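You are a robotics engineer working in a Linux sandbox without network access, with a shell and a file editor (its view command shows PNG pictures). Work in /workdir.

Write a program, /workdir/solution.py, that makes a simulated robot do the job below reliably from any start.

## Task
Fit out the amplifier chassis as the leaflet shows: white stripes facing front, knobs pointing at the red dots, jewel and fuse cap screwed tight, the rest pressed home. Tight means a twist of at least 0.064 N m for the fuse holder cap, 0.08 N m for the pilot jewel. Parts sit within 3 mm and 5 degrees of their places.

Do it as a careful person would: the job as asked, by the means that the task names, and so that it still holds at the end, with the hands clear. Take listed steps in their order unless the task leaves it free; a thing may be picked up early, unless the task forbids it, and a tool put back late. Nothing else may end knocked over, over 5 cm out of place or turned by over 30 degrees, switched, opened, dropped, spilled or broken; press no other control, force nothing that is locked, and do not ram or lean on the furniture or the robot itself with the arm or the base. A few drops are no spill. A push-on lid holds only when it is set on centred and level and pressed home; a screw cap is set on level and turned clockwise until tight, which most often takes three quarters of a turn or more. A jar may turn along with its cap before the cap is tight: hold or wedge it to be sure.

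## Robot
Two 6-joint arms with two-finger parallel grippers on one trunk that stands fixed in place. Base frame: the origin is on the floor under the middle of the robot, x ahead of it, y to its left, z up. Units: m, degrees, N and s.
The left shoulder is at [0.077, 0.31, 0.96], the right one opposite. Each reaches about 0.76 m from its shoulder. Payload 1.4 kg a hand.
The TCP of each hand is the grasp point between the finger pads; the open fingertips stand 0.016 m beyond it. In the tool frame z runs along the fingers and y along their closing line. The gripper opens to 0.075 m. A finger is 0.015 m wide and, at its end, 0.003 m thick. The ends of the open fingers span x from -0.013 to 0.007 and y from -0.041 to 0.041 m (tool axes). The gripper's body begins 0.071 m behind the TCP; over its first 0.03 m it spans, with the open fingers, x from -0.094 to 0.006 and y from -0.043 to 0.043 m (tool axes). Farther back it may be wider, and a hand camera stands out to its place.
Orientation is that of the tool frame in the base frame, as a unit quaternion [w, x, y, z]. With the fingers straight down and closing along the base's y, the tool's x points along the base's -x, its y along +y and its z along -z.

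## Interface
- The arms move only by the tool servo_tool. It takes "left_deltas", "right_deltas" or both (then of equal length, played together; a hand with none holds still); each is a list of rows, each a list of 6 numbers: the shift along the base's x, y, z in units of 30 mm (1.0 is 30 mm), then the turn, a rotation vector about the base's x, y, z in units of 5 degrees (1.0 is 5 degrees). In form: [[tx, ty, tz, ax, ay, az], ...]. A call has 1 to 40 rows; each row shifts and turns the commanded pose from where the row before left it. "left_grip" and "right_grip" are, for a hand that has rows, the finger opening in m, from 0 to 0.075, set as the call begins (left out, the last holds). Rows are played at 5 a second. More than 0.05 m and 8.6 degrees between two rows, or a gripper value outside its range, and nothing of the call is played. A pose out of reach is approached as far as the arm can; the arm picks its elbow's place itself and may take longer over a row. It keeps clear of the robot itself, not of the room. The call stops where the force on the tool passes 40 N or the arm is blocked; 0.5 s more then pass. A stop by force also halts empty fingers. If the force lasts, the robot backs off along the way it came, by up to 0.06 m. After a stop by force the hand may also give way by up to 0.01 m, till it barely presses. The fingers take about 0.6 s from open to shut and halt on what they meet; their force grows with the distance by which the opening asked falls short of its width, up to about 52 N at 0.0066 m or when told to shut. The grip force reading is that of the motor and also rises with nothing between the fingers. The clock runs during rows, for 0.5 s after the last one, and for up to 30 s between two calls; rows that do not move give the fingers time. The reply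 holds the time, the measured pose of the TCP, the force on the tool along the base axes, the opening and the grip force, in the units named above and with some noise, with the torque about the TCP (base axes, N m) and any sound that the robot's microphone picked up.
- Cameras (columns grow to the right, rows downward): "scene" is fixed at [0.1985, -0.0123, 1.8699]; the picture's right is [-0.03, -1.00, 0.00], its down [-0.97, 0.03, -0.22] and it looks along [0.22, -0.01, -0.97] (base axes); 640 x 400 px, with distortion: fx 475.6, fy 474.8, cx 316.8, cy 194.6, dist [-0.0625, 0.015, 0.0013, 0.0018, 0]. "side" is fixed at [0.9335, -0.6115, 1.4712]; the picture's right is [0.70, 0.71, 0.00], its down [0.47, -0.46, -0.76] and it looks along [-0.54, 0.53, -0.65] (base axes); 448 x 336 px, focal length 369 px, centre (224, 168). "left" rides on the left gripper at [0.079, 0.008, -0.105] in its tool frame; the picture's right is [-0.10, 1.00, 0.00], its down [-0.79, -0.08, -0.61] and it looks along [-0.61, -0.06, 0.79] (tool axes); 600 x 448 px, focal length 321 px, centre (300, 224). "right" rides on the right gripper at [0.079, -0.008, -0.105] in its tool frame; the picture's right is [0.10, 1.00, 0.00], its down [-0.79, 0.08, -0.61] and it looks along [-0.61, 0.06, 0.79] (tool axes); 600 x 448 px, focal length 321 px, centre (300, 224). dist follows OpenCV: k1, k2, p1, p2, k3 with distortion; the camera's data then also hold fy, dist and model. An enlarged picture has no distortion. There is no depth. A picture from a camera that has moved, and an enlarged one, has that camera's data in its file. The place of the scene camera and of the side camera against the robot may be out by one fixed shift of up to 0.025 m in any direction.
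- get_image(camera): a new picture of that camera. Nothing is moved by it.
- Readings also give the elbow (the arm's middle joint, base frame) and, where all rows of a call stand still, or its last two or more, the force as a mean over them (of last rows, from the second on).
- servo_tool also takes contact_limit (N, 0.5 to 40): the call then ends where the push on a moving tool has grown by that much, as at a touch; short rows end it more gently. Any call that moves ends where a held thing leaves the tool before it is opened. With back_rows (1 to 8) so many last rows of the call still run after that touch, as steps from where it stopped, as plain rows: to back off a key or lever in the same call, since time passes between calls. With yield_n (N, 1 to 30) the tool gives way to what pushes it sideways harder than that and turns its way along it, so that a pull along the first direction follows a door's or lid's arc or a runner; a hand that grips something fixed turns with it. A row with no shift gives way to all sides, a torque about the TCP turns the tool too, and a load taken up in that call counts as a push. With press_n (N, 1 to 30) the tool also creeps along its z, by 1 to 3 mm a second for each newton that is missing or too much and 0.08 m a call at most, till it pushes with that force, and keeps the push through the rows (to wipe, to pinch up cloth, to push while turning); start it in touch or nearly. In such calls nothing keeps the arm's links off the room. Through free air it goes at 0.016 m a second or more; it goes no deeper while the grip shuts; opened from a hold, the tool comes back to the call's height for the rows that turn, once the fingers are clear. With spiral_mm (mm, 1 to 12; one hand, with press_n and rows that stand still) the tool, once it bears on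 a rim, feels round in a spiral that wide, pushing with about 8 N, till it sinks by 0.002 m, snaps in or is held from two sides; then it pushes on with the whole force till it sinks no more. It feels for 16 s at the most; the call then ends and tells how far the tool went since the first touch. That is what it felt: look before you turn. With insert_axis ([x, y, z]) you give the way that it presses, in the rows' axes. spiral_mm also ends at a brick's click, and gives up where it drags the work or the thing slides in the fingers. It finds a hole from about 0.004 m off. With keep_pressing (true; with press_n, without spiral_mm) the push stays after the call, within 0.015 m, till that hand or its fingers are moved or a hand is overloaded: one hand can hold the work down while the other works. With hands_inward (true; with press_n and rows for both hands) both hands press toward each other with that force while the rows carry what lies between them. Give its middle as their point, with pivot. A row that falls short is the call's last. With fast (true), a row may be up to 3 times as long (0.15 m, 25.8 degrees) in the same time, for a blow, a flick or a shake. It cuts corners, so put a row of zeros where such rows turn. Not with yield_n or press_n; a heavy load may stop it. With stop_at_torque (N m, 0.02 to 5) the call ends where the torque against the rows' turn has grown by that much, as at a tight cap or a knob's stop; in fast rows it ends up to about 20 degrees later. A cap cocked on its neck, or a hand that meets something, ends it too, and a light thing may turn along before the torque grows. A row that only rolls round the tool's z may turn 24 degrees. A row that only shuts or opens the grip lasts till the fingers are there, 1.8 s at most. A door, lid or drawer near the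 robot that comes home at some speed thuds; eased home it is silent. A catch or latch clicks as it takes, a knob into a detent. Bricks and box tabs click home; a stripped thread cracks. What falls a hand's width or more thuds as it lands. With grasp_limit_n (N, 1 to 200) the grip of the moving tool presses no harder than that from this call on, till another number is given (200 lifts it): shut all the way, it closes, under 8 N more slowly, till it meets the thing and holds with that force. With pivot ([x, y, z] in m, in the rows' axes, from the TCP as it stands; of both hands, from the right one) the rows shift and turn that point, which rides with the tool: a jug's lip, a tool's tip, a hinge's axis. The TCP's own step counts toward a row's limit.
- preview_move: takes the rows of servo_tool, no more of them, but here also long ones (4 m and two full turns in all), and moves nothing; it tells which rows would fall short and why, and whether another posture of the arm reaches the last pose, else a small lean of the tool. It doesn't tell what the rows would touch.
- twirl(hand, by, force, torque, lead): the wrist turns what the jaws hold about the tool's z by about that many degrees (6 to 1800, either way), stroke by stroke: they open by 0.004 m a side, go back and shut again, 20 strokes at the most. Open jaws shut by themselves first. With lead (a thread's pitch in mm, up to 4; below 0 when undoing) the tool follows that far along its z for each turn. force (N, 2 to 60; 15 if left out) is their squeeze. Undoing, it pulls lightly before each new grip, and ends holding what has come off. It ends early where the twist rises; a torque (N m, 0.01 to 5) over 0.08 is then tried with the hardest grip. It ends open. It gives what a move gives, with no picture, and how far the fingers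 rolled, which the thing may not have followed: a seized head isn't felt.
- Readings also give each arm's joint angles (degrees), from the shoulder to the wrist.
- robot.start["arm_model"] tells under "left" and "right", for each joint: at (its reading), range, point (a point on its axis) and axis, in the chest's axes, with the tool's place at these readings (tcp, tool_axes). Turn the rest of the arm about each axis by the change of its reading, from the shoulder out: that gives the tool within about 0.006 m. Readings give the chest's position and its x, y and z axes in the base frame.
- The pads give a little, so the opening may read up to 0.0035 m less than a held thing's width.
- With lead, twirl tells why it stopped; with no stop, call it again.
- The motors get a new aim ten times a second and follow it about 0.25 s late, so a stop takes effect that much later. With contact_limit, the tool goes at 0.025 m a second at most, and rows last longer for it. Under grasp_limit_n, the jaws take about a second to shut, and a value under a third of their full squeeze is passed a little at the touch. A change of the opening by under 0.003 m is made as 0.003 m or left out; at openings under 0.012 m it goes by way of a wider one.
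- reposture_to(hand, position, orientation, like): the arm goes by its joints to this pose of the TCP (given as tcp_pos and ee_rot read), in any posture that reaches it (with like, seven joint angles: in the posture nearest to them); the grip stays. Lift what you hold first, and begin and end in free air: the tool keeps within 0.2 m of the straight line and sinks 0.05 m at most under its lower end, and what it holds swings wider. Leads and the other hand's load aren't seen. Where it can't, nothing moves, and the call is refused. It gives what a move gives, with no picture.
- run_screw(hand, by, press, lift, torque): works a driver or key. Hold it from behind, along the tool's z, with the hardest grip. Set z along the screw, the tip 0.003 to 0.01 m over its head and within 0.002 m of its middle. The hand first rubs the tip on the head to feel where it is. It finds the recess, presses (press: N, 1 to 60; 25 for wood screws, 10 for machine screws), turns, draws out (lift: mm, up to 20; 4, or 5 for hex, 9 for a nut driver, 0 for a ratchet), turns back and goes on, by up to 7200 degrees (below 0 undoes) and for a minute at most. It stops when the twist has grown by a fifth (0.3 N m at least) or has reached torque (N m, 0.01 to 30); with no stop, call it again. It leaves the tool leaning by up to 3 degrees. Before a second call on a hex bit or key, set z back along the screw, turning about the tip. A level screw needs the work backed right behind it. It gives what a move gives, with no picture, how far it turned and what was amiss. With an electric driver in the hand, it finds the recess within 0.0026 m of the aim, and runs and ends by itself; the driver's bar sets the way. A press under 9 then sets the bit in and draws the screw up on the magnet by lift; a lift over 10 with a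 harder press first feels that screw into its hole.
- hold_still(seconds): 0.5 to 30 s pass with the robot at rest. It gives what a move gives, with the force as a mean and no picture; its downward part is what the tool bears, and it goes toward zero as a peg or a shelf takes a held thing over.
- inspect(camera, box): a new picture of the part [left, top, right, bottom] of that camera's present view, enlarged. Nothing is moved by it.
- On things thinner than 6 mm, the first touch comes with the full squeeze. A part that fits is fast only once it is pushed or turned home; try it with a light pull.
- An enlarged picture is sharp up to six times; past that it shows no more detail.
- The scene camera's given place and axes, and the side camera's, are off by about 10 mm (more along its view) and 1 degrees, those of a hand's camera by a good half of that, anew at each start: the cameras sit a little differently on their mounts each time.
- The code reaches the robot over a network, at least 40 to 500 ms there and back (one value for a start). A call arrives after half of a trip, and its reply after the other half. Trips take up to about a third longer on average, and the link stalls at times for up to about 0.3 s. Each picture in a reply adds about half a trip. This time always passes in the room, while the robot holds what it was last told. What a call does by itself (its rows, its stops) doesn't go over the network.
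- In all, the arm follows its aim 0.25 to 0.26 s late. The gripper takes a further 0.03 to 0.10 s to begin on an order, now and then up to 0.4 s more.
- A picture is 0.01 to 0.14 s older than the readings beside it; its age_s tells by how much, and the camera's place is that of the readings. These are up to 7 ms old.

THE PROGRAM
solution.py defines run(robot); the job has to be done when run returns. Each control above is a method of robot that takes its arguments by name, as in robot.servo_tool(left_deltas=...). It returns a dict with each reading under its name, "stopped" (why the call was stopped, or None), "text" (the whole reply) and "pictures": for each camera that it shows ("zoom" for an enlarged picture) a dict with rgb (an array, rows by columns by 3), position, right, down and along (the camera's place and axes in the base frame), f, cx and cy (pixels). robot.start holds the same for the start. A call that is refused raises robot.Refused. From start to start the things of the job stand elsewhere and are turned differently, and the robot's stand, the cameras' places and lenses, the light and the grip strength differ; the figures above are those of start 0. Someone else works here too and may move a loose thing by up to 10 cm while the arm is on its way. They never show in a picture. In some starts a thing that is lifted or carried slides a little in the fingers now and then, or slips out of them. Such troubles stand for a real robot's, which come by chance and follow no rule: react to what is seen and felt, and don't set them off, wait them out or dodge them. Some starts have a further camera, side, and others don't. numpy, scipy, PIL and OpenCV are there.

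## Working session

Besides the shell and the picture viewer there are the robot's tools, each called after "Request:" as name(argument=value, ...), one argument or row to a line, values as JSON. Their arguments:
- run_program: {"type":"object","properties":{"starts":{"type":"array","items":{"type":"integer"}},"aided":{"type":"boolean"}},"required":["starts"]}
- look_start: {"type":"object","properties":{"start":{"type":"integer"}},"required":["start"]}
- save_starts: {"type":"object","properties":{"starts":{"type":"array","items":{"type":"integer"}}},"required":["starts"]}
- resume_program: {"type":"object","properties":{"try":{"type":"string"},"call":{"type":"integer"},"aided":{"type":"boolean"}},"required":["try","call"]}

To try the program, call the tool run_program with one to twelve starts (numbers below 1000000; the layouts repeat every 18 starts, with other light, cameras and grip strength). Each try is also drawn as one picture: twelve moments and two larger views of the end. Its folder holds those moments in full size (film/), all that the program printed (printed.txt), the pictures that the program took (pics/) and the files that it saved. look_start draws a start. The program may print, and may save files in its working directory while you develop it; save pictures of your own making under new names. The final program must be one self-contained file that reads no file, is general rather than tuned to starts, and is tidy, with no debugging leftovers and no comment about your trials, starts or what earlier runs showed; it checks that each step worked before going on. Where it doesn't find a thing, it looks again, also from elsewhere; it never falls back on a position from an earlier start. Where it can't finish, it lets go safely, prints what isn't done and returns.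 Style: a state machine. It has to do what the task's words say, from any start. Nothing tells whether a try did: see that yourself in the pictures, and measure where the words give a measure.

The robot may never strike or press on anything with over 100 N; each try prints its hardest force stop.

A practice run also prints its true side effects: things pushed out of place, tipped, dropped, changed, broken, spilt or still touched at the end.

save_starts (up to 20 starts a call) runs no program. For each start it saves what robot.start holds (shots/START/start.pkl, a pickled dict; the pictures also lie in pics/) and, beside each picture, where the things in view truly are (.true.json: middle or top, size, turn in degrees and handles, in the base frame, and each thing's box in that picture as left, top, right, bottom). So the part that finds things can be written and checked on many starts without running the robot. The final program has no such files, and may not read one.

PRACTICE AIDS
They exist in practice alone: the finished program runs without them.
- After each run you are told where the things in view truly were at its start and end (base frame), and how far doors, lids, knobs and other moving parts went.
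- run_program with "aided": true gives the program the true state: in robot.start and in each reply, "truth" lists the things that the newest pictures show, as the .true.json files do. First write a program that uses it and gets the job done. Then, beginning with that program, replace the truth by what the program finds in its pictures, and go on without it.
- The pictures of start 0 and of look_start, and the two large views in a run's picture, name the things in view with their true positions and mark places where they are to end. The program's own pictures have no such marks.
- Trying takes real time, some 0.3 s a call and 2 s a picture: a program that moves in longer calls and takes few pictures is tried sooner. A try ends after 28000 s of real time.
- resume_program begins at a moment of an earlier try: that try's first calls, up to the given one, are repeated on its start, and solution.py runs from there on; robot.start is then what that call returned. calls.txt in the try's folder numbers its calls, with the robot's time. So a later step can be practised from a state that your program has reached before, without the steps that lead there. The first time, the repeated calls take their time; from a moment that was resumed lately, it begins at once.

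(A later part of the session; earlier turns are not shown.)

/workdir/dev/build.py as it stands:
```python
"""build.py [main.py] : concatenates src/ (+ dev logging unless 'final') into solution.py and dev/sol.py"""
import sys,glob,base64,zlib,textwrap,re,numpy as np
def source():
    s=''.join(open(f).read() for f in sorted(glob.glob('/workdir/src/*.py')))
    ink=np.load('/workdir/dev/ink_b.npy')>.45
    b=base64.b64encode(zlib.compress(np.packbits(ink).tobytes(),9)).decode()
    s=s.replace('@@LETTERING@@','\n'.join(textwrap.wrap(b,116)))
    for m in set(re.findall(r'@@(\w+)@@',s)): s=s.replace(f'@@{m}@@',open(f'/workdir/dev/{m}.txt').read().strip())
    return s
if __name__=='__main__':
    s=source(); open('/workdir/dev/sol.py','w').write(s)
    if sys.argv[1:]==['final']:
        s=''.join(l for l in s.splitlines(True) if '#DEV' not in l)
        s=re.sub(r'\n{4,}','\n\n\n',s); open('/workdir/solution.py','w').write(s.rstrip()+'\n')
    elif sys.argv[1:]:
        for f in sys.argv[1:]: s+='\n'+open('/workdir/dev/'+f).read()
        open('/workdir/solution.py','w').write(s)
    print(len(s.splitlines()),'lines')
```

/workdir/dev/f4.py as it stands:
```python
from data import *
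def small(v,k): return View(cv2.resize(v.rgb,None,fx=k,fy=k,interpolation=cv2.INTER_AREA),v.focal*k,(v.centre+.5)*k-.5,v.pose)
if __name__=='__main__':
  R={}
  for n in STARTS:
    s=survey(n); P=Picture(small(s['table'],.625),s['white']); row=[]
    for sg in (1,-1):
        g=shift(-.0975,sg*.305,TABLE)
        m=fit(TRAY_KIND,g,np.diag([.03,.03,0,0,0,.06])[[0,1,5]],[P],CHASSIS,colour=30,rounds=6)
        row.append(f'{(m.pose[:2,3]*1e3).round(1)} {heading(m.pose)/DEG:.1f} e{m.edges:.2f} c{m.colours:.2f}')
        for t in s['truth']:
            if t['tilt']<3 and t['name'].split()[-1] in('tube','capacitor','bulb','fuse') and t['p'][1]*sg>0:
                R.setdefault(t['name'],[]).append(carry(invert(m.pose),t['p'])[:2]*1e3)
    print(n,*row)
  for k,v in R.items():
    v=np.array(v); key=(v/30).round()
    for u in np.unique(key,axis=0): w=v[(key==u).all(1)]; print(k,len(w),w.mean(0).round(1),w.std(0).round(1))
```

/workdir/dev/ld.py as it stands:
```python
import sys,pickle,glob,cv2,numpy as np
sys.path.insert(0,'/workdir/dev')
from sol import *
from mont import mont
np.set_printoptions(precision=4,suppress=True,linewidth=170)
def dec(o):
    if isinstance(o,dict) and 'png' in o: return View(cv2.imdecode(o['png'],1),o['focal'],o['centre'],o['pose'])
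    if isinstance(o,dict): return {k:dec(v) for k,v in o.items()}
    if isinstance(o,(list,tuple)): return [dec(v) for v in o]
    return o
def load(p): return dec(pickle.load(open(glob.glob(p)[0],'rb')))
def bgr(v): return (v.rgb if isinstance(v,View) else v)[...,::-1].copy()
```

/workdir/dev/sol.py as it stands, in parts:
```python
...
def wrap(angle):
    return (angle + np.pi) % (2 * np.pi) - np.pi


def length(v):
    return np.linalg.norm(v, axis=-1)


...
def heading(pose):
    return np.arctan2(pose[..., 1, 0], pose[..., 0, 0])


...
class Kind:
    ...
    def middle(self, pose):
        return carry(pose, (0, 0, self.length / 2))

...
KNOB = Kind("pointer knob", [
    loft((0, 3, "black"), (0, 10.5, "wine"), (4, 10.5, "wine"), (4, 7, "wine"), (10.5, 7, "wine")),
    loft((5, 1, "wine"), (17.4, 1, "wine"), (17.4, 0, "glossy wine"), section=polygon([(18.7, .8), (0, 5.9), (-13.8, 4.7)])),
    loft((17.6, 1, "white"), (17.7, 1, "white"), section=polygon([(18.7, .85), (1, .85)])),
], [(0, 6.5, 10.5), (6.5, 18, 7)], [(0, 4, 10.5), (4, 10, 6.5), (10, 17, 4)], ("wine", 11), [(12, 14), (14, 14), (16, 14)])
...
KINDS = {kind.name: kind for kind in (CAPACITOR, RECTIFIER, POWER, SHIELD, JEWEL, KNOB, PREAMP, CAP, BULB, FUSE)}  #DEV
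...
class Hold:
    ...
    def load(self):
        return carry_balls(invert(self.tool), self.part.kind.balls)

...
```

```bash
cd /workdir; cat src/50_robot.py
```

```text
# ---------------------------------------------------------------------------------------------
# The robot: cameras and arms in the frame of the chassis
# ---------------------------------------------------------------------------------------------

ROUGH_BASE = shift(-.585, 0, -.797)


class Camera:
    """Takes enlarged pictures of places."""

    def __init__(self, robot, name):
        picture = robot.start["pictures"][name]
        self.robot, self.name = robot, name
        self.whole, self.distortion = View.of(picture), picture.get("dist", (0, 0))[:2]
        self.whites = []

    @property
    def white(self):
        """The colour of the top plate in this camera's pictures."""
        return np.median(self.whites, 0)

    def balance(self, view):
        pixels = view.project(np.stack(np.meshgrid(np.linspace(-.09, .02, 12), np.linspace(-.16, .16, 30), 0), -1))
        u, v = pixels[view.shows(pixels)].astype(int).T
        if len(u) > 100 and len(self.whites) < 9:
            self.whites.append(np.percentile(view.rgb[v, u], 55, axis=0))

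    def place(self, read=None):
        """The camera's true pose, given the one that came with its latest picture."""
        raise NotImplementedError

    def outline(self):
        """The camera's whole view from where it is now, without a new picture."""
        return self.whole.at(self.place())

    def raw_pixels(self, points):
        view = self.outline()
        flat = np.clip((view.project(points) - view.centre) / view.focal, -1.5, 1.5)
        square = (flat ** 2).sum(-1, keepdims=True)
        return view.centre + view.focal * flat * (1 + self.distortion[0] * square + self.distortion[1] * square ** 2)

    def take(self, middle, zoom):
        half = self.whole.size / zoom / 2
        middle = np.clip(middle, half, self.whole.size - half)
        box = [round(float(edge), 2) for edge in (*(middle - half), *(middle + half))]
        view = View.of(self.robot.inspect(camera=self.name, box=box)["pictures"]["zoom"])
        return view.at(self.place(view.pose))

    def shoot(self, points, most=6.0):
        """One picture of these points, as large as it can be."""
        pixels = np.clip(self.raw_pixels(points), 0, self.whole.size)
        low, high = pixels.min(0), pixels.max(0)
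        return self.take((low + high) / 2, np.clip((self.whole.size / (high - low + 6)).min(), 1.05, most))

    def map(self, height, low, high, resolution):
        """A top view of a level rectangle, pieced together from as many pictures as it takes."""
        view = self.outline()
        grid = np.stack(np.meshgrid(*np.linspace(low, high, 40).T, height), -1).reshape(-1, 3)
        zoom = np.clip(resolution * np.median(view.depth(grid)) / view.focal, 1.05, 6)
        pixels = self.raw_pixels(grid)
        pixels, step = pixels[view.shows(pixels)], .9 * view.size / zoom
        tiles = []
        if len(pixels):
            count = np.ceil((np.ptp(pixels, axis=0) + 1) / step)
            corner = (pixels.min(0) + pixels.max(0) - count * step) / 2
            tiles = [self.take(corner + (cell + .5) * step, zoom) for cell in np.unique((pixels - corner) // step, axis=0)]
        return stitch(top_view(tiles[0].eye if tiles else view.eye, height, low, high, resolution), tiles)


class FixedCamera(Camera):
    """A camera in the room."""

    def __init__(self, robot, name):
        super().__init__(robot, name)
        self.pose = ROUGH_BASE @ self.whole.pose

    def place(self, read=None):
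        return self.pose

    def register(self, lettering):
        """Finds the camera's true pose by the lettering; tells whether that worked."""
        ahead = carry(self.pose @ invert(self.whole.pose), (.58, 0, 0))[:2]
        view = self.map(0, ahead - (.2, .42), ahead + (.2, .42), 1200)
        found = lettering.locate(view, .26, np.arange(-15, 16, 3) * DEG, [1], (.03, .03))
        if found:
            self.pose = found[0] @ invert(view.pose) @ self.pose
            view = self.map(0, (-.1, -.17), (.05, .17), 2400)
            found = lettering.refine(view, (.05, .05), False)
        if found:
            self.pose = found[0] @ invert(view.pose) @ self.pose
            self.balance(view.at(found[0]))
        return bool(found)

    def robot_base(self):
        """The robot's level base frame, as far as this camera's given place tells it."""
        level = turn(2, heading(self.pose @ invert(self.whole.pose)))
        return shift(*self.pose[:3, 3] - carry(level, self.whole.eye)) @ level


class HandCamera(Camera):
    def __init__(self, robot, arm):
        super().__init__(robot, arm.side)
        self.arm = arm

    def place(self, read=None):
        if read is not None:
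            self.arm.track(read @ invert(self.arm.model.nominal_mount))
        return self.arm.tool @ self.arm.model.mount


class Arm:
    """One arm with its gripper and its camera, moved and read in true poses."""
    ROW = np.array([.03] * 3 + [5 * DEG] * 3)

    def __init__(self, robot, side):
        self.robot, self.side = robot, side
        self.origin = shift(.06, .3 * SIDES[side], .96)
        self.rest = np.array([80 * SIDES[side], -5, 75, 60, 0, 0]) * DEG
        self.camera = HandCamera(robot, self)
        self.q, self.lag, self.snaps = None, np.zeros(6), 0
        self.read(robot.start)
        self.aim, self.opening = self.reading, self.width
        self.model = ArmModel(ROUGH_BASE @ self.origin, invert(self.aim) @ self.camera.whole.pose)

    def read(self, reply):
        w, *axis = reply[self.side + "_ee_rot"]
        angle = 2 * np.arctan2(np.linalg.norm(axis), w)
        self.reply, self.width = reply, reply[self.side + "_grip_width"]
        self.snaps += any("heard" in line and "snap" in line for line in reply["text"].splitlines())
        self.track(frame(rotation(unit(np.array(axis)) * angle), reply[self.side + "_tcp_pos"]))

    def track(self, reading):
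        q = inverse(invert(self.origin) @ reading)
        if self.q is not None:
            self.lag = np.clip(self.lag + q - self.q, -ArmModel.BACKLASH, ArmModel.BACKLASH)
        self.q, self.reading = q, reading

    @property
    def tool(self):
        return self.model.tool(self.q, self.lag)

    @property
    def aimed(self):
        return inverse(invert(self.origin) @ self.aim)

    @property
    def parked(self):
        return np.abs(self.q - self.rest).max() < 5 * DEG

    @property
    def beam(self):
        return BEAM.moved(self.model.base @ invert(self.origin))

    def play(self, steps, grip=None, **options):
        """Plays steps of the aim, given in the robot's axes; the robot takes shifts in tenths of a millimetre."""
        steps = np.array(steps)
        steps[:, :3] = np.diff(steps[:, :3].cumsum(0).round(4), axis=0, prepend=0)
        if grip is not None:
            self.opening = options[self.side + "_grip"] = float(np.clip(grip, 0, .075))
        for first in range(0, len(steps), 40):
            rows = steps[first:first + 40]
            self.read(self.robot.servo_tool(**{self.side + "_deltas": (rows / self.ROW).tolist()}, **options))
            for row in rows:
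                self.aim = advance(self.aim, row)
            if self.reply["stopped"]:
                reason = self.reply["stopped"]
                self.regain()
                raise Stopped(reason)

    def regain(self):
        """Sets the aim to where the arm is; a stop, or many rows, leave it at an unknown place nearby."""
        self.aim, reply = self.reading, self.reply
        try:
            self.read(self.robot.reposture_to(hand=self.side, position=reply[self.side + "_tcp_pos"],
                                              orientation=reply[self.side + "_ee_rot"], like=reply[self.side + "_joint angles"]))
        except self.robot.Refused as refusal:  #DEV
            trace("refused", refusal)  #DEV
        except self.robot.Refused:
            pass

    def steps_through(self, angles, stretch=1):
        """Steps of the aim through these motor angles."""
        aims = [self.aim, *(self.origin @ forward(np.asarray(angles)))]
        steps = []
        for before, after in zip(aims, aims[1:]):
            step = gap(before, after)
            count = int(max(length(step[:3]) / .048, length(step[3:]) / (8.4 * DEG)) / stretch) + 1
            steps += [step / count] * count
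        return steps

    def follow(self, waypoints, **options):
        """Moves through motor angles along straight lines between them, easing in and out."""
        angles = np.array([self.q, *waypoints])
        fine = np.concatenate([np.linspace(a, b, 12, endpoint=False) for a, b in zip(angles, angles[1:])] + [angles[-1:]])
        tools = forward(fine)
        lengths = [max(length(step[:3]) / .044, length(step[3:]) / (7.8 * DEG), 1e-6) for step in map(gap, tools, tools[1:])]
        along = np.r_[0, np.cumsum(lengths)]
        speeds = np.ones(int(along[-1]) + 2)
        speeds[[0, -1]] = .5
        stations = np.cumsum(speeds) / speeds.sum() * along[-1]
        self.play(self.steps_through(np.stack([np.interp(stations, along, joint) for joint in fine.T], -1)), **options)

    def glide(self, tool, speed=.06, slack=0.0):
        """Moves along a straight line to a true pose."""
        start = self.tool
        whole = gap(start, tool)
        count = int(max(length(whole[:3]), .25 * length(whole[3:])) / (.2 * speed)) + 1
        tools = advance(start, np.linspace(0, whole, count + 1)[1:])
        self.play(self.steps_through(self.model.motor_angles(tools) + slack))

    def approach(self, tool, way, distances):
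        """Closes in on a true pose along `way`; tells by how much the joints trail their aim in doing so."""
        slack = np.zeros(6)
        for index, distance in enumerate(distances):
            station = shift(*-way * distance) @ tool
            aim = self.model.motor_angles(station) + slack
            self.play(self.steps_through([(self.aimed + aim) / 2, aim]))
            trace(f"    approach {distance / MM:.0f} off", (gap(station, self.tool) / np.repeat([MM, DEG], 3)).round(1))  #DEV
            if index and length(gap(self.tool, station)[:3]) > 8 * MM:
                raise Trouble("something is in the hand's way")
            slack += (self.aimed - self.q + self.lag - slack) * (.7 if index else 1)
        return slack

    def settle(self, tool, tolerance=MM, tries=2):
        """Shifts the aim till the tool rests at a true pose; tells how far it is still off; its height counts less."""
        def miss():
            return length(gap(self.tool, tool)[:3] * (1, 1, .5))

        for _ in range(tries):
            if miss() > tolerance:
                change = self.model.motor_angles(tool) - self.model.motor_angles(self.tool)
                self.play(self.steps_through([self.aimed + .8 * change]))
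        return miss()

    def give(self, q, force, point):
        """How far the aim has to lie beyond the motor angles q for the hand to press with forces at a point."""
        axes, lever = self.model.base[:3, :3], point - self.model.tool(q)[:3, 3]
        return np.concatenate([force @ axes, np.cross(lever, force) @ axes], -1) @ jacobian(q) / STIFFNESS

    def shove(self, q, force, point):
        """Presses down briefly, leaning the push only as far as the soft joints need to bear it."""
        lean = np.stack(np.meshgrid(*[np.linspace(-.5, .5, 21)] * 2), -1).reshape(-1, 2)
        give = self.give(q, force * np.c_[lean, -np.ones(len(lean))], point)
        strain = np.maximum((np.abs(give) / MOST_GIVE).max(1), 1) - np.minimum(joint_room(q + give), 0) / (10 * DEG)
        best = np.argmin(strain + 4 * (lean ** 2).sum(1))
        trace(f"  shove {force} lean {lean[best]} give {(give[best] / DEG).round(1)} room {joint_room(q + give[best]) / DEG:.0f}")  #DEV
        self.play(self.steps_through(q + np.outer((.2, .4, .4, 1, 1, .4, .03), give[best]), 3), fast=True)

    def grip(self, opening, force=200):
        self.play([np.zeros(6)] * (1 if opening else 2), opening, grasp_limit_n=force)

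    def balls(self, q, load=None, opening=None):
        """Balls that fill the fingers, the rest of the hand, what it holds and the arm at these motor angles."""
        hand = np.vstack([finger_balls(self.width if opening is None else opening), BODY, np.zeros((0, 4)) if load is None else load])
        return np.concatenate([carry_balls(self.model.tool(q), hand), arm_balls(self.model.base, q)], -2)

    def solids(self):
        """The room that the other arm has to leave this one."""
        balls = [] if self.parked else self.balls(self.q)
        return [Solid.cylinder(shift(*centre), radius + .015, -radius - .015, radius + .015)
                for *centre, radius in balls if radius != 19 * MM and (radius > .01 or radius < 2 * MM)]

    def route(self, goal, solids, load=None, opening=None):
        """Waypoints to motor angles that keep off the solids, the more so the farther from both ends; or None."""
        ends, solids = self.balls(np.array([self.q, goal]), load, opening), [*solids, self.beam]
        tight = clearance(ends, solids)

        def clear(start, end):
            balls = self.balls(np.linspace(start, end, 2 + int(np.abs(end - start).max() / (1.5 * DEG))), load, opening)
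            away = length(balls[:, None, 0, :3] - ends[:, 0, :3])
            return (clearance(balls, solids) >= np.minimum((tight + .15 * away).min(1) - 1.5 * MM, .018)).all()

        def travel(vias):
            return np.abs(np.diff([self.q, *vias, goal], axis=0) * (1, 1, 1, .7, .7, .4)).sum()

        if joint_room(goal) < -2 * DEG:
            return None
        rises = np.outer((0, 4, 8, 13, 19, 26, 35), (0, -1, 0, .6, 0, 0))
        swerves = np.random.default_rng(0).normal((0, -15, 10, 5, 0, 0), (8, 10, 15, 15, 12, 8), (40, 6))
        for detours in (rises[:1], rises, np.vstack([rises, swerves])):
            firsts, lasts = ([via for via in np.clip(end + detours * DEG, JOINT_LOW + DEG, JOINT_HIGH - DEG) if clear(end, via)]
                             for end in (self.q, goal))
            pairs = sorted(((first, last) for first in firsts for last in lasts), key=travel)
            for first, last in pairs[:50] + pairs[50::8]:
                if clear(first, last):
                    return [first, last, goal]
        return None

    def move(self, goal, solids, load=None, opening=None):
        route = self.route(goal, solids, load, opening)
        if not route:
            raise Trouble("no clear way for the arm")
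        self.follow(route, grip=opening)

    def outlooks(self, target, distances, solids, aside=(12 * DEG, 24 * DEG), count=8000):
        """Motor angles at which the camera has the target beside the fingers, and where the camera is then."""
        low, high = (-np.pi, 0, -np.pi, aside[0], distances[0]), (np.pi, 70 * DEG, np.pi, aside[1], distances[1])
        yaw, pitch, roll, tilt, distance = np.random.default_rng(0).uniform(low, high, (count, 5)).T
        axes = turn(2, yaw) @ turn(1, np.pi - pitch) @ turn(2, roll)
        cameras = axes @ self.model.mount @ turn(0, tilt)
        eyes = target - cameras[:, :3, 2] * distance[:, None]
        q = self.model.motor_angles(shift(*(eyes - cameras[:, :3, 3]).T) @ axes)
        able = (joint_room(q) > 8 * DEG) & (np.abs(q[:, 4]) < 62 * DEG) & (np.abs(q[:, 5]) < 95 * DEG)
        able[able] = clearance(self.balls(q[able]), [*solids, self.beam], .04) > .03
        return q[able], eyes[able]

    def sight(self, view, found):
        """Corrects the arm's model by a pose of its camera that the lettering has given."""
        if found:
            self.model.learn(self.q, self.lag, *found[:2])
            self.camera.balance(view.at(found[0]))
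```

```bash
cd /workdir; cat src/60_plan.py; cat dev/mock.py; cat dev/only.py; cat dev/f5.py dev/f6.py
```

```text
# ---------------------------------------------------------------------------------------------
# Choosing how to take a part. Costs are rough risks: about 1 for a tight spot, 2 for a put-down.
# ---------------------------------------------------------------------------------------------

PUT_DOWN = 2.0


def spun(pose, step):
    """The pose, turned about its own z in steps all the way round."""
    return pose[..., None, :, :] @ turn(2, np.arange(0, 360, step) * DEG)


def rate(arm, tools, widths, solids, rise=0.0):
    """The cost of bringing the tool to each pose, with its fingers round these widths, and of then raising it."""
    shape, widths = tools.shape[:-2], np.broadcast_to(widths, tools.shape[:-2]).ravel()
    tools = tools.reshape(-1, 4, 4)
    able, room = np.flatnonzero(tools[:, 2, 2] < -.15), np.full(len(tools), np.pi)
    for before, after in [(shift(z=rise), np.eye(4)), (np.eye(4), shift(z=-STANDOFF)), (np.eye(4), np.eye(4))]:
        q = arm.model.motor_angles(before @ tools[able] @ after, exact=False)
        room[able] = np.minimum(room[able], joint_room(q))
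        able, q = able[room[able] > 3 * DEG], q[room[able] > 3 * DEG]
    body = np.concatenate([carry_balls(tools[able], BODY), arm_balls(arm.model.base, q)[:, -2:]], 1)
    backed = carry_balls(tools[able] @ shift(z=-STANDOFF), BODY)
    body = np.minimum(clearance(body, [*solids, arm.beam]), clearance(backed, [arm.beam]))
    able, body = able[body > 3 * MM], body[body > 3 * MM]
    narrow, wide = (clearance(carry_balls(tools[able], finger_balls(widths[able] + margin)), solids, 6 * MM)
                    for margin in (3 * MM, 10 * MM))
    costs = np.full(len(tools), np.inf)
    costs[able] = np.where(narrow > -.5 * MM, (4 * DEG / room[able]) ** 2 + np.exp(1 - body / (4 * MM))
                           + 1.2 * np.exp(-np.abs(narrow) / (1.5 * MM)) + np.clip(.2 - wide / (6 * MM), 0, .8), np.inf)
    return costs.reshape(shape)


@dataclass
class Grasps:
    """Ways to hold a part: poses of the tool in the part's frame, the widths between the fingers and their costs."""
    tools: np.ndarray
    widths: np.ndarray
    costs: np.ndarray

    @classmethod
    def of(cls, kind):
        rows, depths = [], [(15 * MM, 0), (10 * MM, .1), (6 * MM, .4), (3 * MM, 1.2)]
        holds = [(shift(z=height), width, 0) for height, width in kind.holds]
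        if kind is KNOB:
            holds += [(shift(POINTER_MIDDLE, 0, z * MM) @ turn(2, 90 * DEG), POINTER_LENGTH, .8) for z in (9, 12, 15)]
            holds += [(place @ turn(2, np.pi), *rest) for place, *rest in holds]
        for depth, cost in depths + [(1.5 * MM, 1.5), (0, 1.8)] * (kind is FUSE):
            for roll in turn(2, [0, np.pi]):
                reach = roll @ shift(z=depth - FINGERTIP)
                for slant in np.r_[0:70:7, 70:171 if kind is KNOB else 131:10] * DEG:
                    rows += [(place @ turn(1, np.pi - slant) @ reach, width, cost + more) for place, width, more in holds]
                if kind in (PREAMP, SHIELD):
                    by_its_ends = frame([[0, 0, 1], [1, 0, 0], [0, 1, 0]], (0, 0, kind.length / 2))
                    rows.append((by_its_ends @ reach, kind.length, cost + .4))
        tools, widths, costs = map(np.array, zip(*rows))
        fits = clearance(carry_balls(tools, finger_balls(widths + MM)), kind.bulk) > -.2 * MM
        fits &= clearance(carry_balls(tools, BODY), kind.bulk) > 4 * MM
        return cls(tools[fits], widths[fits], costs[fits])

    def rate(self, arm, poses, solids, rise=0.0):
        """The cost of each grasp (columns) on a part at each pose (rows)."""
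        tools = poses[:, None] @ self.tools
        return rate(arm, tools, self.widths, solids, rise) + self.costs + 4 * tools[..., 2, 1] ** 2

    def failure_costs(self, poses, failures):
        """What it costs that a grasp is much like the tool poses that have failed."""
        offs = [invert(failed) @ poses[:, None] @ self.tools for failed in failures]
        return sum(3 * np.exp(-(length(off[..., :3, 3]) / .015) ** 2 - 6 * (2 - np.abs(off[..., 1, 1]) - off[..., 2, 2]))
                   for off in offs)

    def slant_costs(self, scale):
        """What it costs that the fingers don't point along the part, as they should to push it."""
        slants = np.arccos(np.clip(-self.tools[:, 2, 2], -1, 1))
        return np.where(slants < 88 * DEG, (slants / scale) ** 2, np.inf)


def put_downs(kind, solids):
    """Poses in front of the chassis in which a part can be put down, and which of them are alike."""
    spots = shift(*np.array([(x, y, TABLE) for x in (-.21, -.175) for y in np.arange(-.15, .16, .05)]).T)
    tilts = turn(0, [KNOB_TILT, -KNOB_TILT]) if kind is KNOB else turn(1, [90 * DEG])
    poses = (spun(spots, 30)[:, :, None] @ tilts @ shift(z=-kind.length / 2)).reshape(-1, 4, 4)
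    poses, groups = lowered(kind, poses, []), np.arange(len(poses))
    if kind in (*SMALL, SHIELD):
        standing = spun(spots, 20).reshape(-1, 4, 4)
        alike = np.arange(len(standing)) // (1 if kind is KNOB else 18)
        poses, groups = np.concatenate([poses, standing]), np.r_[groups, len(groups) + alike]
    free = clearance(carry_balls(poses, kind.balls), [solid for solid in solids if solid is not TABLE_TOP]) > .015
    return poses[free], groups[free]


def rate_seats(arm, grasps, socket, solids, step=10):
    """The poses in which a part can go into the socket, and their cost with each grasp."""
    seats = spun(socket.pose(socket.free), step)
    costs = grasps.rate(arm, seats, solids, socket.rim - socket.free + .02) + grasps.slant_costs(75 * DEG)
    return seats, costs + np.abs(heading(seats))[:, None] * (1.5 if socket.kind is KNOB else 0)


def rate_picks(arm, grasps, part, bench):
    """The turns of a resting part about its axis that make no difference, and the cost of each grasp at them."""
    spins = np.eye(4)[None]
    if part.kind is not KNOB:
        spins = spun(turn(2, np.arctan2(-part.pose[2, 1], -part.pose[2, 0])), 10)
    poses = part.pose @ spins
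    return spins, grasps.rate(arm, poses, bench.solids(part), LIFT) + grasps.failure_costs(poses, part.failures)


def plan_carry(arms, grasps, parts, socket, bench):
    """How to take one of the parts, the pose to carry it to, and whether that is in the socket.

    Where no one grasp is good at both ends, the pose is a put-down from which the rest is easier.
    """
    solids = bench.solids()
    picks = [[rate_picks(arm, grasps, part, bench) for arm in arms] for part in parts]
    starts = np.array([[costs for _, costs in row] for row in picks])
    seats = [rate_seats(arm, grasps, socket, solids) for arm in arms]
    targets, table = seats[0][0], np.array([costs for _, costs in seats])
    goals = len(targets)
    if (starts.min(2) + table.min(1)).min() > PUT_DOWN + 1:
        stations, groups = put_downs(socket.kind, solids)
        costs = np.array([grasps.rate(arm, stations, solids, LIFT) for arm in arms])
        targets, direct = np.concatenate([targets, stations]), table
        for _ in range(2):
            onward = np.full(groups.max(initial=0) + 1, np.inf)
            np.minimum.at(onward, groups, (costs + table.min(1)[:, None]).min((0, 2)))
            table = np.concatenate([direct, costs + onward[groups, None] + PUT_DOWN], 1)
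    totals = starts + table.min(1)[:, None]
    if not np.isfinite(totals.min()):
        return None
    which, side, spin, grasp = np.unravel_index(np.argmin(totals), totals.shape)
    target, spin = np.argmin(table[side, :, grasp]), picks[which][side][0][spin]
    trace("plan", socket.kind.name, (socket.kind.middle(parts[which].pose) / MM).round(), arms[side].side, "slant", round(np.degrees(np.arccos(-grasps.tools[grasp, 2, 2]))), "tool", (grasps.tools[grasp, :3, 3] / MM).round(), f"roll {(parts[which].pose @ spin @ grasps.tools[grasp])[2, 1]:.2f} start {starts[which, side, :, grasp].min():.2f} total {totals.min():.2f}", "direct" if target < goals else f"via {(socket.kind.middle(targets[target]) / MM).round()} {targets[target, :3, 2].round(1)}")  #DEV
    hold = Hold(arms[side], parts[which], spin @ grasps.tools[grasp], grasps.widths[grasp])
    return hold, targets[target] @ invert(spin), target < goals


def plan_release(hold, socket, solids):
    """The best pose in the socket for a part as it is held, if any; without a socket, the best put-down."""
    spin = np.eye(4) if hold.part.kind is KNOB else turn(2, np.arctan2(hold.tool[1, 2], hold.tool[0, 2]))
    grasp = Grasps((invert(spin) @ hold.tool)[None], np.array([hold.width]), np.zeros(1))
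    if socket:
        poses, costs = rate_seats(hold.arm, grasp, socket, solids, 2)
        costs += 3 * np.abs(heading(poses @ invert(hold.pose @ spin)))[:, None]
    else:
        poses = put_downs(hold.part.kind, solids)[0]
        costs = grasp.rate(hold.arm, poses, solids, LIFT)
    return poses[np.argmin(costs)] @ invert(spin) if np.isfinite(costs).any() else None


def plan_stroke(arms, grasps, part, angle, bench):
    """How to hold a part in its socket to press it and turn it by an angle, and how much of that one stroke does."""
    step, options = 5, []
    poses, solids = spun(part.pose, step), bench.solids(part)
    for arm in arms:
        costs = grasps.rate(arm, poses, solids) + grasps.slant_costs(50 * DEG)
        worst = costs + grasps.failure_costs(poses, part.failures)
        if part.kind is KNOB:
            worst[1:] = np.inf
        for count in range(1 + min(int(np.ceil(abs(angle) / DEG / step)), 36)):
            worst = np.maximum(worst, np.roll(costs, -int(np.sign(angle)) * count, 0))
            spin, grasp = np.unravel_index(np.argmin(worst), worst.shape)
            done = min(count * step * DEG, abs(angle))
            if np.isfinite(worst.min()) and (done or not angle):
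                hold = Hold(arm, part, turn(2, spin * step * DEG) @ grasps.tools[grasp], grasps.widths[grasp])
                strokes = min(abs(angle), 2 * np.pi) / done if done else 0
                options.append((worst.min() + 1.2 * strokes, hold, np.sign(angle) * done))
    if not options:
        raise Trouble("no way to take hold of it in its socket")
    return min(options, key=lambda option: option[0])[1:]


def plan_drag(arms, grasps, part, bench):
    """An arm, the pose of its shut fingers behind a lying part, and the shift that takes that to a better place."""
    kind, solids, options = part.kind, bench.solids(part), []
    leans = (spun(np.eye(4), 15)[:, None] @ turn(1, np.pi - np.arange(0, 50, 8) * DEG)).reshape(-1, 4, 4)
    for axis in unit(part.pose[:3, 2] * (1, 1, 0)) * np.array([[1], [-1]]):
        tips = np.array([kind.middle(part.pose) - axis * (kind.length / 2 + behind) + np.cross(UP, axis) * aside + UP * above
                         for behind in np.arange(8, 27, 6) * MM for aside in np.array([-.6, -.3, 0, .3, .6]) * kind.radius
                         for above in np.array([-.2, .25]) * kind.radius])
        tools = (shift(*tips.T)[:, None] @ leans @ shift(z=-FINGERTIP)).reshape(-1, 4, 4)
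        starts = np.array([rate(arm, tools, 0, bench.solids()) for arm in arms])
        tools, starts = tools[np.isfinite(starts).any(0)], starts[:, np.isfinite(starts).any(0)]
        for way in carry(turn(2, np.array([0, -6, 6]) * DEG), axis) if len(tools) else ():
            costs = starts + 3 * length(way - axis)
            for distance in np.arange(.025, .13, .025):
                pose, pull = shift(*way * distance) @ part.pose, way * (distance + .008)
                if clearance(carry_balls(pose, kind.balls * (1, 1, 1, .6)), solids) < 0 or kind.middle(pose)[0] < -.22:
                    break
                costs = np.maximum(costs, [rate(arm, shift(*pull) @ tools, 0, solids) for arm in arms])
                side, best = np.unravel_index(np.argmin(costs), costs.shape)
                if np.isfinite(costs.min()):
                    afterwards = min(grasps.rate(arm, spun(pose, 10), solids, LIFT).min() for arm in arms)
                    afterwards = min(afterwards, 10 + 30 * kind.middle(pose)[0])
                    options.append((costs.min() + afterwards + 3 * distance, arms[side], tools[best], pull))
    trace("drag", *[f"{option[0]:.1f}@{(option[3] / MM).round()}" for option in options])  #DEV
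    return min(options, key=lambda option: option[0])[1:] if options else None


"kinematic dry run of the job: no vision, perfect arm"
from data import *
import sol, traceback, collections
from multiprocessing import Pool
from scipy.spatial.transform import Rotation as Rot
cv2.setNumThreads(1)
from f4 import small
sol.STIFFNESS=sol.STIFFNESS*30
BN=pickle.load(open('bench.pkl','rb')); S0=pickle.load(open('/workdir/shots/0/start.pkl','rb'))
class Mock:
    class Refused(Exception): pass
    def __init__(s):
        s.start=S0; s.n=0; s.t=0; s.w={k:.075 for k in SIDES}; s.aim={}; s.turned=0
        for k in SIDES:
            w,*v=S0[k+'_ee_rot']; s.aim[k]=frame(Rot.from_quat([*v,w]).as_matrix(),S0[k+'_tcp_pos'])
    def reply(s,text='',stopped=None):
        s.n+=1; r=dict(text=text,stopped=stopped,t=s.t)
        for k in SIDES:
            x=Rot.from_matrix(s.aim[k][:3,:3]).as_quat(); r[k+'_ee_rot']=[x[3],*x[:3]]; r[k+'_tcp_pos']=s.aim[k][:3,3]; r[k+'_grip_width']=s.w[k]; r[k+'_joint angles']=[0]*7; r[k+'_wrist_torque']=[0,0,0]
        return r
    def servo_tool(s,**o):
        stop=None
        for k in SIDES:
            if k+'_deltas' in o:
                rows=np.array(o[k+'_deltas'])*Arm.ROW; m=3 if o.get('fast') else 1
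                assert len(rows)<=40 and length(rows[:,:3]).max()<.05*m and length(rows[:,3:]).max()<8.6*DEG*m
                for r in rows: s.aim[k]=advance(s.aim[k],r)
                s.t+=.2*len(rows)+.7
                q=inverse(invert(shift(.06,.3*SIDES[k],.96))@s.aim[k])
                if joint_room(q)<-1*DEG and not o.get('fast'): sol.trace('!! limit',k,(q/DEG).round())
                if k+'_grip' in o: s.w[k]=o[k+'_grip'] or (s.job.hold.width-.001 if s.job.hold else 0); s.t+=.5
                if 'stop_at_torque' in o:
                    stop='torque'
                    for r in rows[::-1]: s.aim[k]=advance(s.aim[k],-r)
        return s.reply('heard: snap' if o.get('fast') else '',stop)
    def reposture_to(s,**o): return s.reply()
    def inspect(s,camera,box):
        s.t+=.2; p=dict(S0['pictures'][camera])
        if camera in SIDES:
            a=s.job.arms[list(SIDES).index(camera)]; T=s.aim[camera]@a.model.nominal_mount
            p.update(position=T[:3,3],right=T[:3,0],down=T[:3,1],along=T[:3,2])
        r=s.reply(); r['pictures']=dict(zoom=p); return r
def one(n):
    sol.print=lambda *a:None
    s=survey(n); R=Mock(); J=R.job=Job(R); B=J.bench; log=[]; sol.trace=lambda *a:log.append(' '.join(map(str,a))); rng=np.random.default_rng(n)
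    true=shift(-.585,-s['yc'],-.797)
    J.scene.pose=true@J.scene.whole.pose; J.scene.register=lambda L:True; J.scene.map=lambda *a:s['table']
    for c in (J.scene,*[a.camera for a in J.arms]): c.whites=[s['white']]
    J.lettering.refine=lambda v,*a:(v.pose,np.eye(6)*1e-8,30); J.lettering.locate=J.lettering.refine; J.lettering.drift=lambda v:None
    B.trays=BN[n]['trays']; B.parts=[Part(KINDS[k],p) for k,p in BN[n]['parts']]; B.find_clutter(Picture(small(s['table'],.625),s['white']))
    B.find_trays=B.find_clutter=lambda p:None; mem={}
    def update(p):
        for part in B.loose():
            if part.pose is None and part in mem: part.moved(mem.pop(part))
    B.update=update
    pd=sol.plan_drag
    def drag(arms,g,part,b):
        r=pd(arms,g,part,b)
        if r: mem[part]=shift(*r[2]*.92)@part.pose
        return r
    sol.plan_drag=drag
    good=lambda p:Match(p,1,.5,.5,1)
    sol.fit=lambda kind,g,*a,**k:good(g); B.refit=lambda part,pics:good(part.pose); B.search=lambda *a:None
    seen={}
    def st(kind,pose,*a):
        if J.socket not in seen: seen[J.socket]=1; a=rng.uniform(-3.1,3.1); return wrap(a-heading(pose)) if abs(a)<1.2 else None
        seen[J.socket]+=1; return 0 if seen[J.socket]>2 else rng.uniform(-1,1)
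    sol.stripe_turn=st; sol.wrong_way_round=lambda *a:False
    t0=time.process_time()
    try: J.run()
    except Exception: log.append('!!'+traceback.format_exc()[-500:])
    sol.plan_drag=pd
    T=collections.Counter(); last=None
    for l in log:
        if l.startswith('=='):
            t=float(l.split('t=')[1])
            if last: T[last[0]]+=t-last[1]
            last=l.split()[1],t
    out=[]; cur=''
    for l in log:
        if l.startswith('=='): cur=l
        if VERB: out.append(l)
        elif l.startswith('!!'): out.append(f'   {cur} {l}')
    return out[:4000 if VERB else 3]+[f'{n} done {sum(s.done for s in B.sockets)} t={R.t:.0f} calls {R.n} cpu {time.process_time()-t0:.0f} '+' '.join(f'{k}:{v:.0f}' for k,v in T.items())]
VERB='-v' in sys.argv
if __name__=='__main__':
    for o in Pool(2).map(one,[int(a) for a in sys.argv[1:] if a!='-v'] or STARTS,1): print('\n'.join(o))
ONLY={}
if START==2:
    def _drop(self,kind,tilts,y,height):
        part=[p for p in self.bench.loose(kind) if p.pose is not None and not getattr(p,'used',0)][0]; part.used=1
        keep=self.bench.sockets; socket=[s for s in keep if s.kind is kind][0]
        self.study(part,self.scene)
        self.plan=plan_carry(self.arms,self.grasps[kind],[part],socket,self.bench)
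        self.pick(); hold=self.hold
        if hold is None: self.pick(); hold=self.hold
        poses=(shift(-.17,y,TABLE+height)@turn(2,np.arange(0,360,15)*DEG)[:,None]@tilts).reshape(-1,4,4)
        c=rate(hold.arm,poses@hold.tool,hold.width,self.bench.solids())
        trace('DROP cost',c.min())
        hold.arm.move(hold.angles(poses[np.argmin(c)]),self.obstacles(hold.arm),hold.load)
        hold.arm.grip(.05); self.hold=None
        self.robot.hold_still(seconds=1.5)
        self.park(hold.arm)
        self.scene.shoot(np.array([(-.17+a,y+b,TABLE) for a in(-.07,.07) for b in(-.09,.09)]))
        trace('DROPPED',[(t['name'],(t['p']/MM).round(),t['tilt'],t['yaw'],t['size']) for t in truths() if t['name']==kind.name])
    def _run(self):
        self.calibrate(); self.survey()
        part=[p for p in self.bench.loose(KNOB) if p.pose is not None][0]; self.study(part,self.scene)
        arm=self.arms[1]
        for z in (.019,.012):
            tools=part.pose@shift(z=z)@turn(2,np.array([90,270])*DEG)@turn(1,np.pi)@shift(z=-.012)
            tool=tools[np.argmax(joint_room(arm.model.motor_angles(tools)))]
            self.reach(arm,tool,.055); arm.approach(tool,tool[:3,2],(.036,.023,.011,0)); arm.settle(tool); arm.grip(0,8)
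            trace('WIDTH along x at',z,arm.width/MM,gap(tool,arm.tool)[:3]/MM); arm.camera.take(arm.camera.whole.centre,2)
            arm.grip(.055); arm.glide(arm.tool@shift(z=-STANDOFF))
        self.survey()
        for tilts,y,h in [(turn(0,np.array([50,-50])*DEG),-.02,.04),(turn(1,np.array([65,-65])*DEG),-.08,.07),(turn(0,np.array([30,-30])*DEG),-.14,.09)]:
            try: _drop(self,KNOB,tilts,y,h)
            except Trouble as t: trace('!!',t)
        _drop(self,FUSE,turn(1,np.array([40,-40])*DEG),.06,.02)
        for part in self.bench.parts:
            if part.pose is not None and part.kind is KNOB: self.study(part,self.scene)
        self.bench.sockets=[self.bench.sockets[10]]
        self.calibrate=self.survey
        _job_run(self)
    _job_run=Job.run; Job.run=_run
from f4 import *
from multiprocessing import Pool
cv2.setNumThreads(1)
K=float(sys.argv[1]) if sys.argv[1:] else .625
def one(n):
    s=survey(n); t0=time.process_time(); P=Picture(small(s['table'],K),s['white']); B=Bench(); B.find_trays(P); log=[]; stats=[]
    for part in B.parts:
        m=B.search(part,P); k=part.kind
        ts=[t for t in s['truth'] if t['name']==k.name]
        if m is None: log.append(f'  {n} MISSING {k.name} '+str([(round(o.score*1e3),int(o.edges*100),int(o.colours*100),int(o.share*100)) for o in B.options])); continue
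        part.pose=m.pose
        if not ts: continue
        t=min(ts,key=lambda t:length(t['p']-k.middle(m.pose))); d=(k.middle(m.pose)-t['p'])*1e3; dt=np.degrees(np.arccos(m.pose[2,2]))-t['tilt']
        stats.append((k.name,m.score*1e3,m.edges,m.colours,*d,dt,True))
        if (length(d)>2.5 or abs(dt)>5) and not (k is KNOB and length(d)>30): log.append(f'  {n} {k.name} d={d.round(1)} dtilt={dt:.0f} (true {t["tilt"]}) s={m.score*1e3:.0f} e={m.edges:.2f} c={m.colours:.2f} sh={m.share:.2f}')
    dt=time.process_time()-t0
    for k in KINDS.values():
        B.search(Part(k),P)
        for o in B.options:
            if o.share>.3: stats.append((k.name,o.score*1e3,o.edges,o.colours,0,0,0,0,False))
    return n,log,stats,dict(trays=B.trays,parts=[(p.kind.name,p.pose) for p in B.parts]),dt
if __name__=='__main__':
    R=Pool(2).map(one,STARTS,1)
    for r in R:
        for l in r[1]: print(l)
    print('time',np.mean([r[4] for r in R]))
    pickle.dump({r[0]:r[3] for r in R},open('bench.pkl','wb'))
    S=[x for r in R for x in r[2]]; pickle.dump(S,open('stats.pkl','wb'))
    for name in KINDS:
        T=np.array([x[1:8] for x in S if x[0]==name and x[8]]); F=np.array([x[1:8] for x in S if x[0]==name and not x[8]]).reshape(-1,7)
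        q=lambda a,p:np.percentile(a,p).round(2) if len(a) else None
        print(f'{name:16} true s{q(T[:,0],[0,10,50]).round()} e{q(T[:,1],[0,10,50])} c{q(T[:,2],[0,10,50])} | false s{q(F[:,0],[50,100])} e{q(F[:,1],[50,100])} c{q(F[:,2],[50,100])}')
from f4 import *
import sol
from multiprocessing import Pool
cv2.setNumThreads(1)
o=pickle.load(open('fits0.pkl','rb')); Bn=pickle.load(open('bench.pkl','rb'))
xs=[x for x in o if x['n'] and (x['tilt']>60 or x['name']=='pointer knob')][::3]
def one(a):
    cfg,kk=a
    sol.ITER,sol.COUNT,sol.BLUR,sol.ELITE,sol.TOP,sol.KEEP,rounds=cfg; r=np.random.default_rng(1); E=[]; t0=time.process_time()
    for x in xs:
        k=KINDS[x['name']]; P=Picture(small(x['view'],kk),x['white']); B=Bench(); B.trays=Bn[x['n']]['trays']; F=B.floors
        for rep in range(2):
            g=advance(x['pose']@shift(z=k.length/2),np.r_[r.normal(size=2)*.004,0,0,0,r.normal()*.15])@shift(z=-k.length/2)
            m=fit(k,g,freedom(k,g,.004,.17),[P],B.solids(),lambda p:lowered(k,p,F),rounds=rounds)
            E.append((length(k.middle(m.pose)-x['p'])*1e3,np.degrees(np.arccos(np.clip(m.pose[:3,2]@x['pose'][:3,2],-1,1)))))
    E=np.array(E); return f'{cfg} k{kk} bad>2mm {(E[:,0]>2).sum()} >4mm {(E[:,0]>4).sum()} of {len(E)} med {np.median(E,0).round(2)} t {(time.process_time()-t0)/len(E):.3f}'
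if __name__=='__main__':
    C=[(4,(199,199),.4,25,12,.3,4),(4,(199,199),.2,25,12,.3,4),(3,(600,150),.2,20,4,.2,4),(3,(600,150),.3,20,1,.2,4),(3,(600,150),.1,20,1,.2,4),(3,(600,150),.5,20,1,.2,4)]
    for l in Pool(2).imap(one,[(c,k) for c in C for k in (1,.4)]): print(l,flush=True)
```

```bash
cd /workdir; python3 dev/build.py log.py | tail -3; cd dev; cp bench.pkl bench_old.pkl; export OMP_NUM_THREADS=1 OPENBLAS_NUM_THREADS=1; time python3 f5.py 2>&1 | tail -50 | cut -c1-220
```

```text
2453 lines
  22 pointer knob d=[-2.5 -0.6  0. ] dtilt=0 (true 0) s=153 e=0.24 c=0.91 sh=1.00
  23 pointer knob d=[2.2 1.7 0. ] dtilt=0 (true 0) s=127 e=0.18 c=0.86 sh=1.00
  24 tube shield d=[ 2.1  0.3 -1.3] dtilt=-3 (true 116) s=238 e=0.38 c=0.60 sh=1.00
  25 pointer knob d=[-2.7 -0.4  0. ] dtilt=0 (true 0) s=151 e=0.20 c=0.95 sh=1.00
  26 tube shield d=[0.5 1.8 2.5] dtilt=5 (true 89) s=213 e=0.30 c=0.70 sh=1.00
  26 pointer knob d=[-2.9  0.2  0. ] dtilt=0 (true 0) s=149 e=0.22 c=0.94 sh=1.00
  29 tube shield d=[0.1 1.6 2.3] dtilt=1 (true 69) s=215 e=0.33 c=0.59 sh=1.00
  30 pointer knob d=[-2.7 -0.6  0. ] dtilt=0 (true 0) s=149 e=0.20 c=0.93 sh=1.00
  33 rectifier tube d=[ 0.6 -1.8  4.2] dtilt=5 (true 90) s=523 e=0.40 c=0.70 sh=1.00
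  33 preamp tube d=[ -26.  -522.     5.5] dtilt=0 (true 0) s=97 e=0.30 c=0.49 sh=1.00
  33 fuse holder cap d=[-68.  657.3 -16.5] dtilt=90 (true 0) s=42 e=0.32 c=0.63 sh=0.65
  35 pointer knob d=[-2.7  0.4  0. ] dtilt=0 (true 0) s=152 e=0.20 c=0.96 sh=1.00
  35 pointer knob d=[-2.7 -0.1  0. ] dtilt=0 (true 0) s=147 e=0.20 c=0.95 sh=1.00
time 24.196038964888885
can capacitor    true s[271. 276. 284.] e[0.25 0.26 0.3 ] c[0.72 0.78 0.85] | false s[-52.   313.64] e[0.08 0.32] c[-0.42  0.95]
rectifier tube   true s[238. 254. 446.] e[0.17 0.19 0.35] c[0.5  0.54 0.65] | false s[  9.53 211.68] e[0.04 0.32] c[-0.05  0.71]
power tube       true s[139. 167. 269.] e[0.13 0.19 0.28] c[0.46 0.51 0.64] | false s[ -7.97 207.96] e[0.08 0.36] c[-0.29  0.79]
tube shield      true s[120. 175. 214.] e[0.17 0.21 0.3 ] c[0.46 0.59 0.66] | false s[16.69 86.03] e[0.1  0.26] c[-0.09  0.73]
pilot jewel      true s[88. 89. 96.] e[0.24 0.26 0.3 ] c[0.63 0.64 0.74] | false s[26.6  50.07] e[0.13 0.26] c[-0.    0.28]
pointer knob     true s[121. 138. 149.] e[0.16 0.18 0.21] c[0.86 0.9  0.94] | false s[ 87.59 102.69] e[0.19 0.24] c[0.41 0.65]
preamp tube      true s[ 94. 119. 150.] e[0.15 0.24 0.32] c[0.37 0.45 0.54] | false s[ 44.84 120.23] e[0.15 0.33] c[-0.02  0.8 ]
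fuse holder cap  true s[ 42.  95. 104.] e[0.32 0.42 0.46] c[0.63 0.82 0.91] | false s[23.15 48.29] e[0.29 0.39] c[-0.26  0.6 ]
pilot bulb       true s[69. 70. 72.] e[0.54 0.57 0.59] c[0.92 0.93 0.96] | false s[15.42 65.38] e[0.1  0.56] c[0.59 1.  ]
mains fuse       true s[49. 50. 57.] e[0.43 0.44 0.54] c[-0.    0.07  0.2 ] | false s[20.62 64.29] e[0.18 0.63] c[0.34 0.94]
real	5m32.526s
user	9m51.808s
sys	0m24.505s
```

```bash
cd /workdir/dev; export OMP_NUM_THREADS=1 OPENBLAS_NUM_THREADS=1; cat > cmpb.py <<'E'
from data import *
A=pickle.load(open('bench_old.pkl','rb')); B=pickle.load(open('bench.pkl','rb'))
for n in B:
    for nm,p in B[n]['parts']:
        if p is None: print(n,nm,'None'); continue
        k=KINDS[nm]
        olds=[q for m,q in A[n]['parts'] if m==nm and q is not None]
        q=min(olds,key=lambda q:length(k.middle(q)-k.middle(p))) if olds else None
        if q is None: print(n,nm,'new'); continue
        d=length(k.middle(q)-k.middle(p))*1e3; a=np.degrees(np.arccos(np.clip(p[:3,2]@q[:3,2],-1,1)))
        h=np.degrees(wrap(heading(p)-heading(q))) if k is KNOB else 0
        if d>2.5 or a>6 or abs(h)>8: print(n,nm,f'd {d:.1f} axis {a:.0f} head {h:.0f}',(k.middle(p)*1e3).round(),p[:3,2].round(2))
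E
python3 cmpb.py | cut -c1-200 | head -40
```

```text
0 tube shield d 4.5 axis 172 head 0 [ 111. -337.  -44.] [-0.81 -0.58 -0.  ]
0 tube shield d 0.7 axis 180 head 0 [  12. -280.  -28.] [-0.91 -0.41  0.  ]
0 tube shield d 1.2 axis 179 head 0 [-113. -458.  -44.] [-0.37  0.93 -0.02]
19 tube shield d 1.1 axis 179 head 0 [ 101. -276.  -43.] [-0.93 -0.37 -0.04]
21 tube shield d 0.9 axis 179 head 0 [  50. -365.  -30.] [-0.94 -0.33  0.09]
21 tube shield d 0.8 axis 179 head 0 [  20. -283.  -28.] [-1.   -0.03 -0.  ]
22 tube shield d 0.8 axis 179 head 0 [  92. -278.  -44.] [ 0.46  0.89 -0.  ]
22 tube shield d 0.9 axis 180 head 0 [-239. -415.  -44.] [-0.58  0.81 -0.  ]
23 tube shield d 1.4 axis 180 head 0 [  -0. -279.  -28.] [-0.93 -0.36 -0.  ]
24 tube shield d 0.4 axis 180 head 0 [ -86. -420.  -44.] [-1.    0.03 -0.  ]
24 tube shield d 1.3 axis 178 head 0 [   0. -318.  -28.] [-0.62  0.78 -0.01]
25 tube shield d 0.2 axis 179 head 0 [ -27. -503.  -44.] [ 0.85  0.53 -0.  ]
25 tube shield d 0.6 axis 179 head 0 [  83. -252.  -44.] [0.17 0.99 0.  ]
26 tube shield d 0.6 axis 179 head 0 [  36. -254.  -26.] [-0.71 -0.7  -0.07]
27 tube shield d 1.0 axis 180 head 0 [  89. -213.  -44.] [-0.99 -0.12 -0.01]
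28 tube shield d 0.7 axis 178 head 0 [  -5. -385.  -28.] [-0.72 -0.7  -0.05]
28 tube shield d 0.9 axis 179 head 0 [  97. -219.  -44.] [-0.41 -0.91 -0.03]
29 tube shield d 3.9 axis 169 head 0 [-258. -372.  -35.] [0.94 0.08 0.34]
29 tube shield d 0.6 axis 179 head 0 [  80. -307.  -44.] [-0.67  0.74 -0.  ]
29 pointer knob d 2.7 axis 0 head -1 [ -61. -349.  -33.] [0. 0. 1.]
30 tube shield d 0.4 axis 179 head 0 [-242. -245.  -28.] [-0.16  0.99 -0.  ]
30 pointer knob d 2.6 axis 0 head -0 [ -78. -378.  -33.] [0. 0. 1.]
32 tube shield d 0.7 axis 179 head 0 [  68. -304.  -44.] [0.51 0.86 0.  ]
33 tube shield d 0.7 axis 180 head 0 [  40. -468.  -44.] [-0.96 -0.29  0.  ]
33 preamp tube d 523.2 axis 0 head 0 [-198. -277.  -14.] [0. 0. 1.]
33 fuse holder cap d 660.8 axis 90 head 0 [-262.  377.  -48.] [0.11 0.99 0.  ]
34 tube shield d 0.9 axis 179 head 0 [  -7. -383.  -28.] [-0.79 -0.62 -0.02]
34 tube shield d 0.6 axis 180 head 0 [  98. -316.  -44.] [-0.91 -0.41 -0.  ]
35 tube shield d 0.6 axis 179 head 0 [-201. -508.  -44.] [-0.95  0.31 -0.  ]
35 tube shield d 0.9 axis 180 head 0 [ -13. -276.  -28.] [-0.99  0.1  -0.  ]
```

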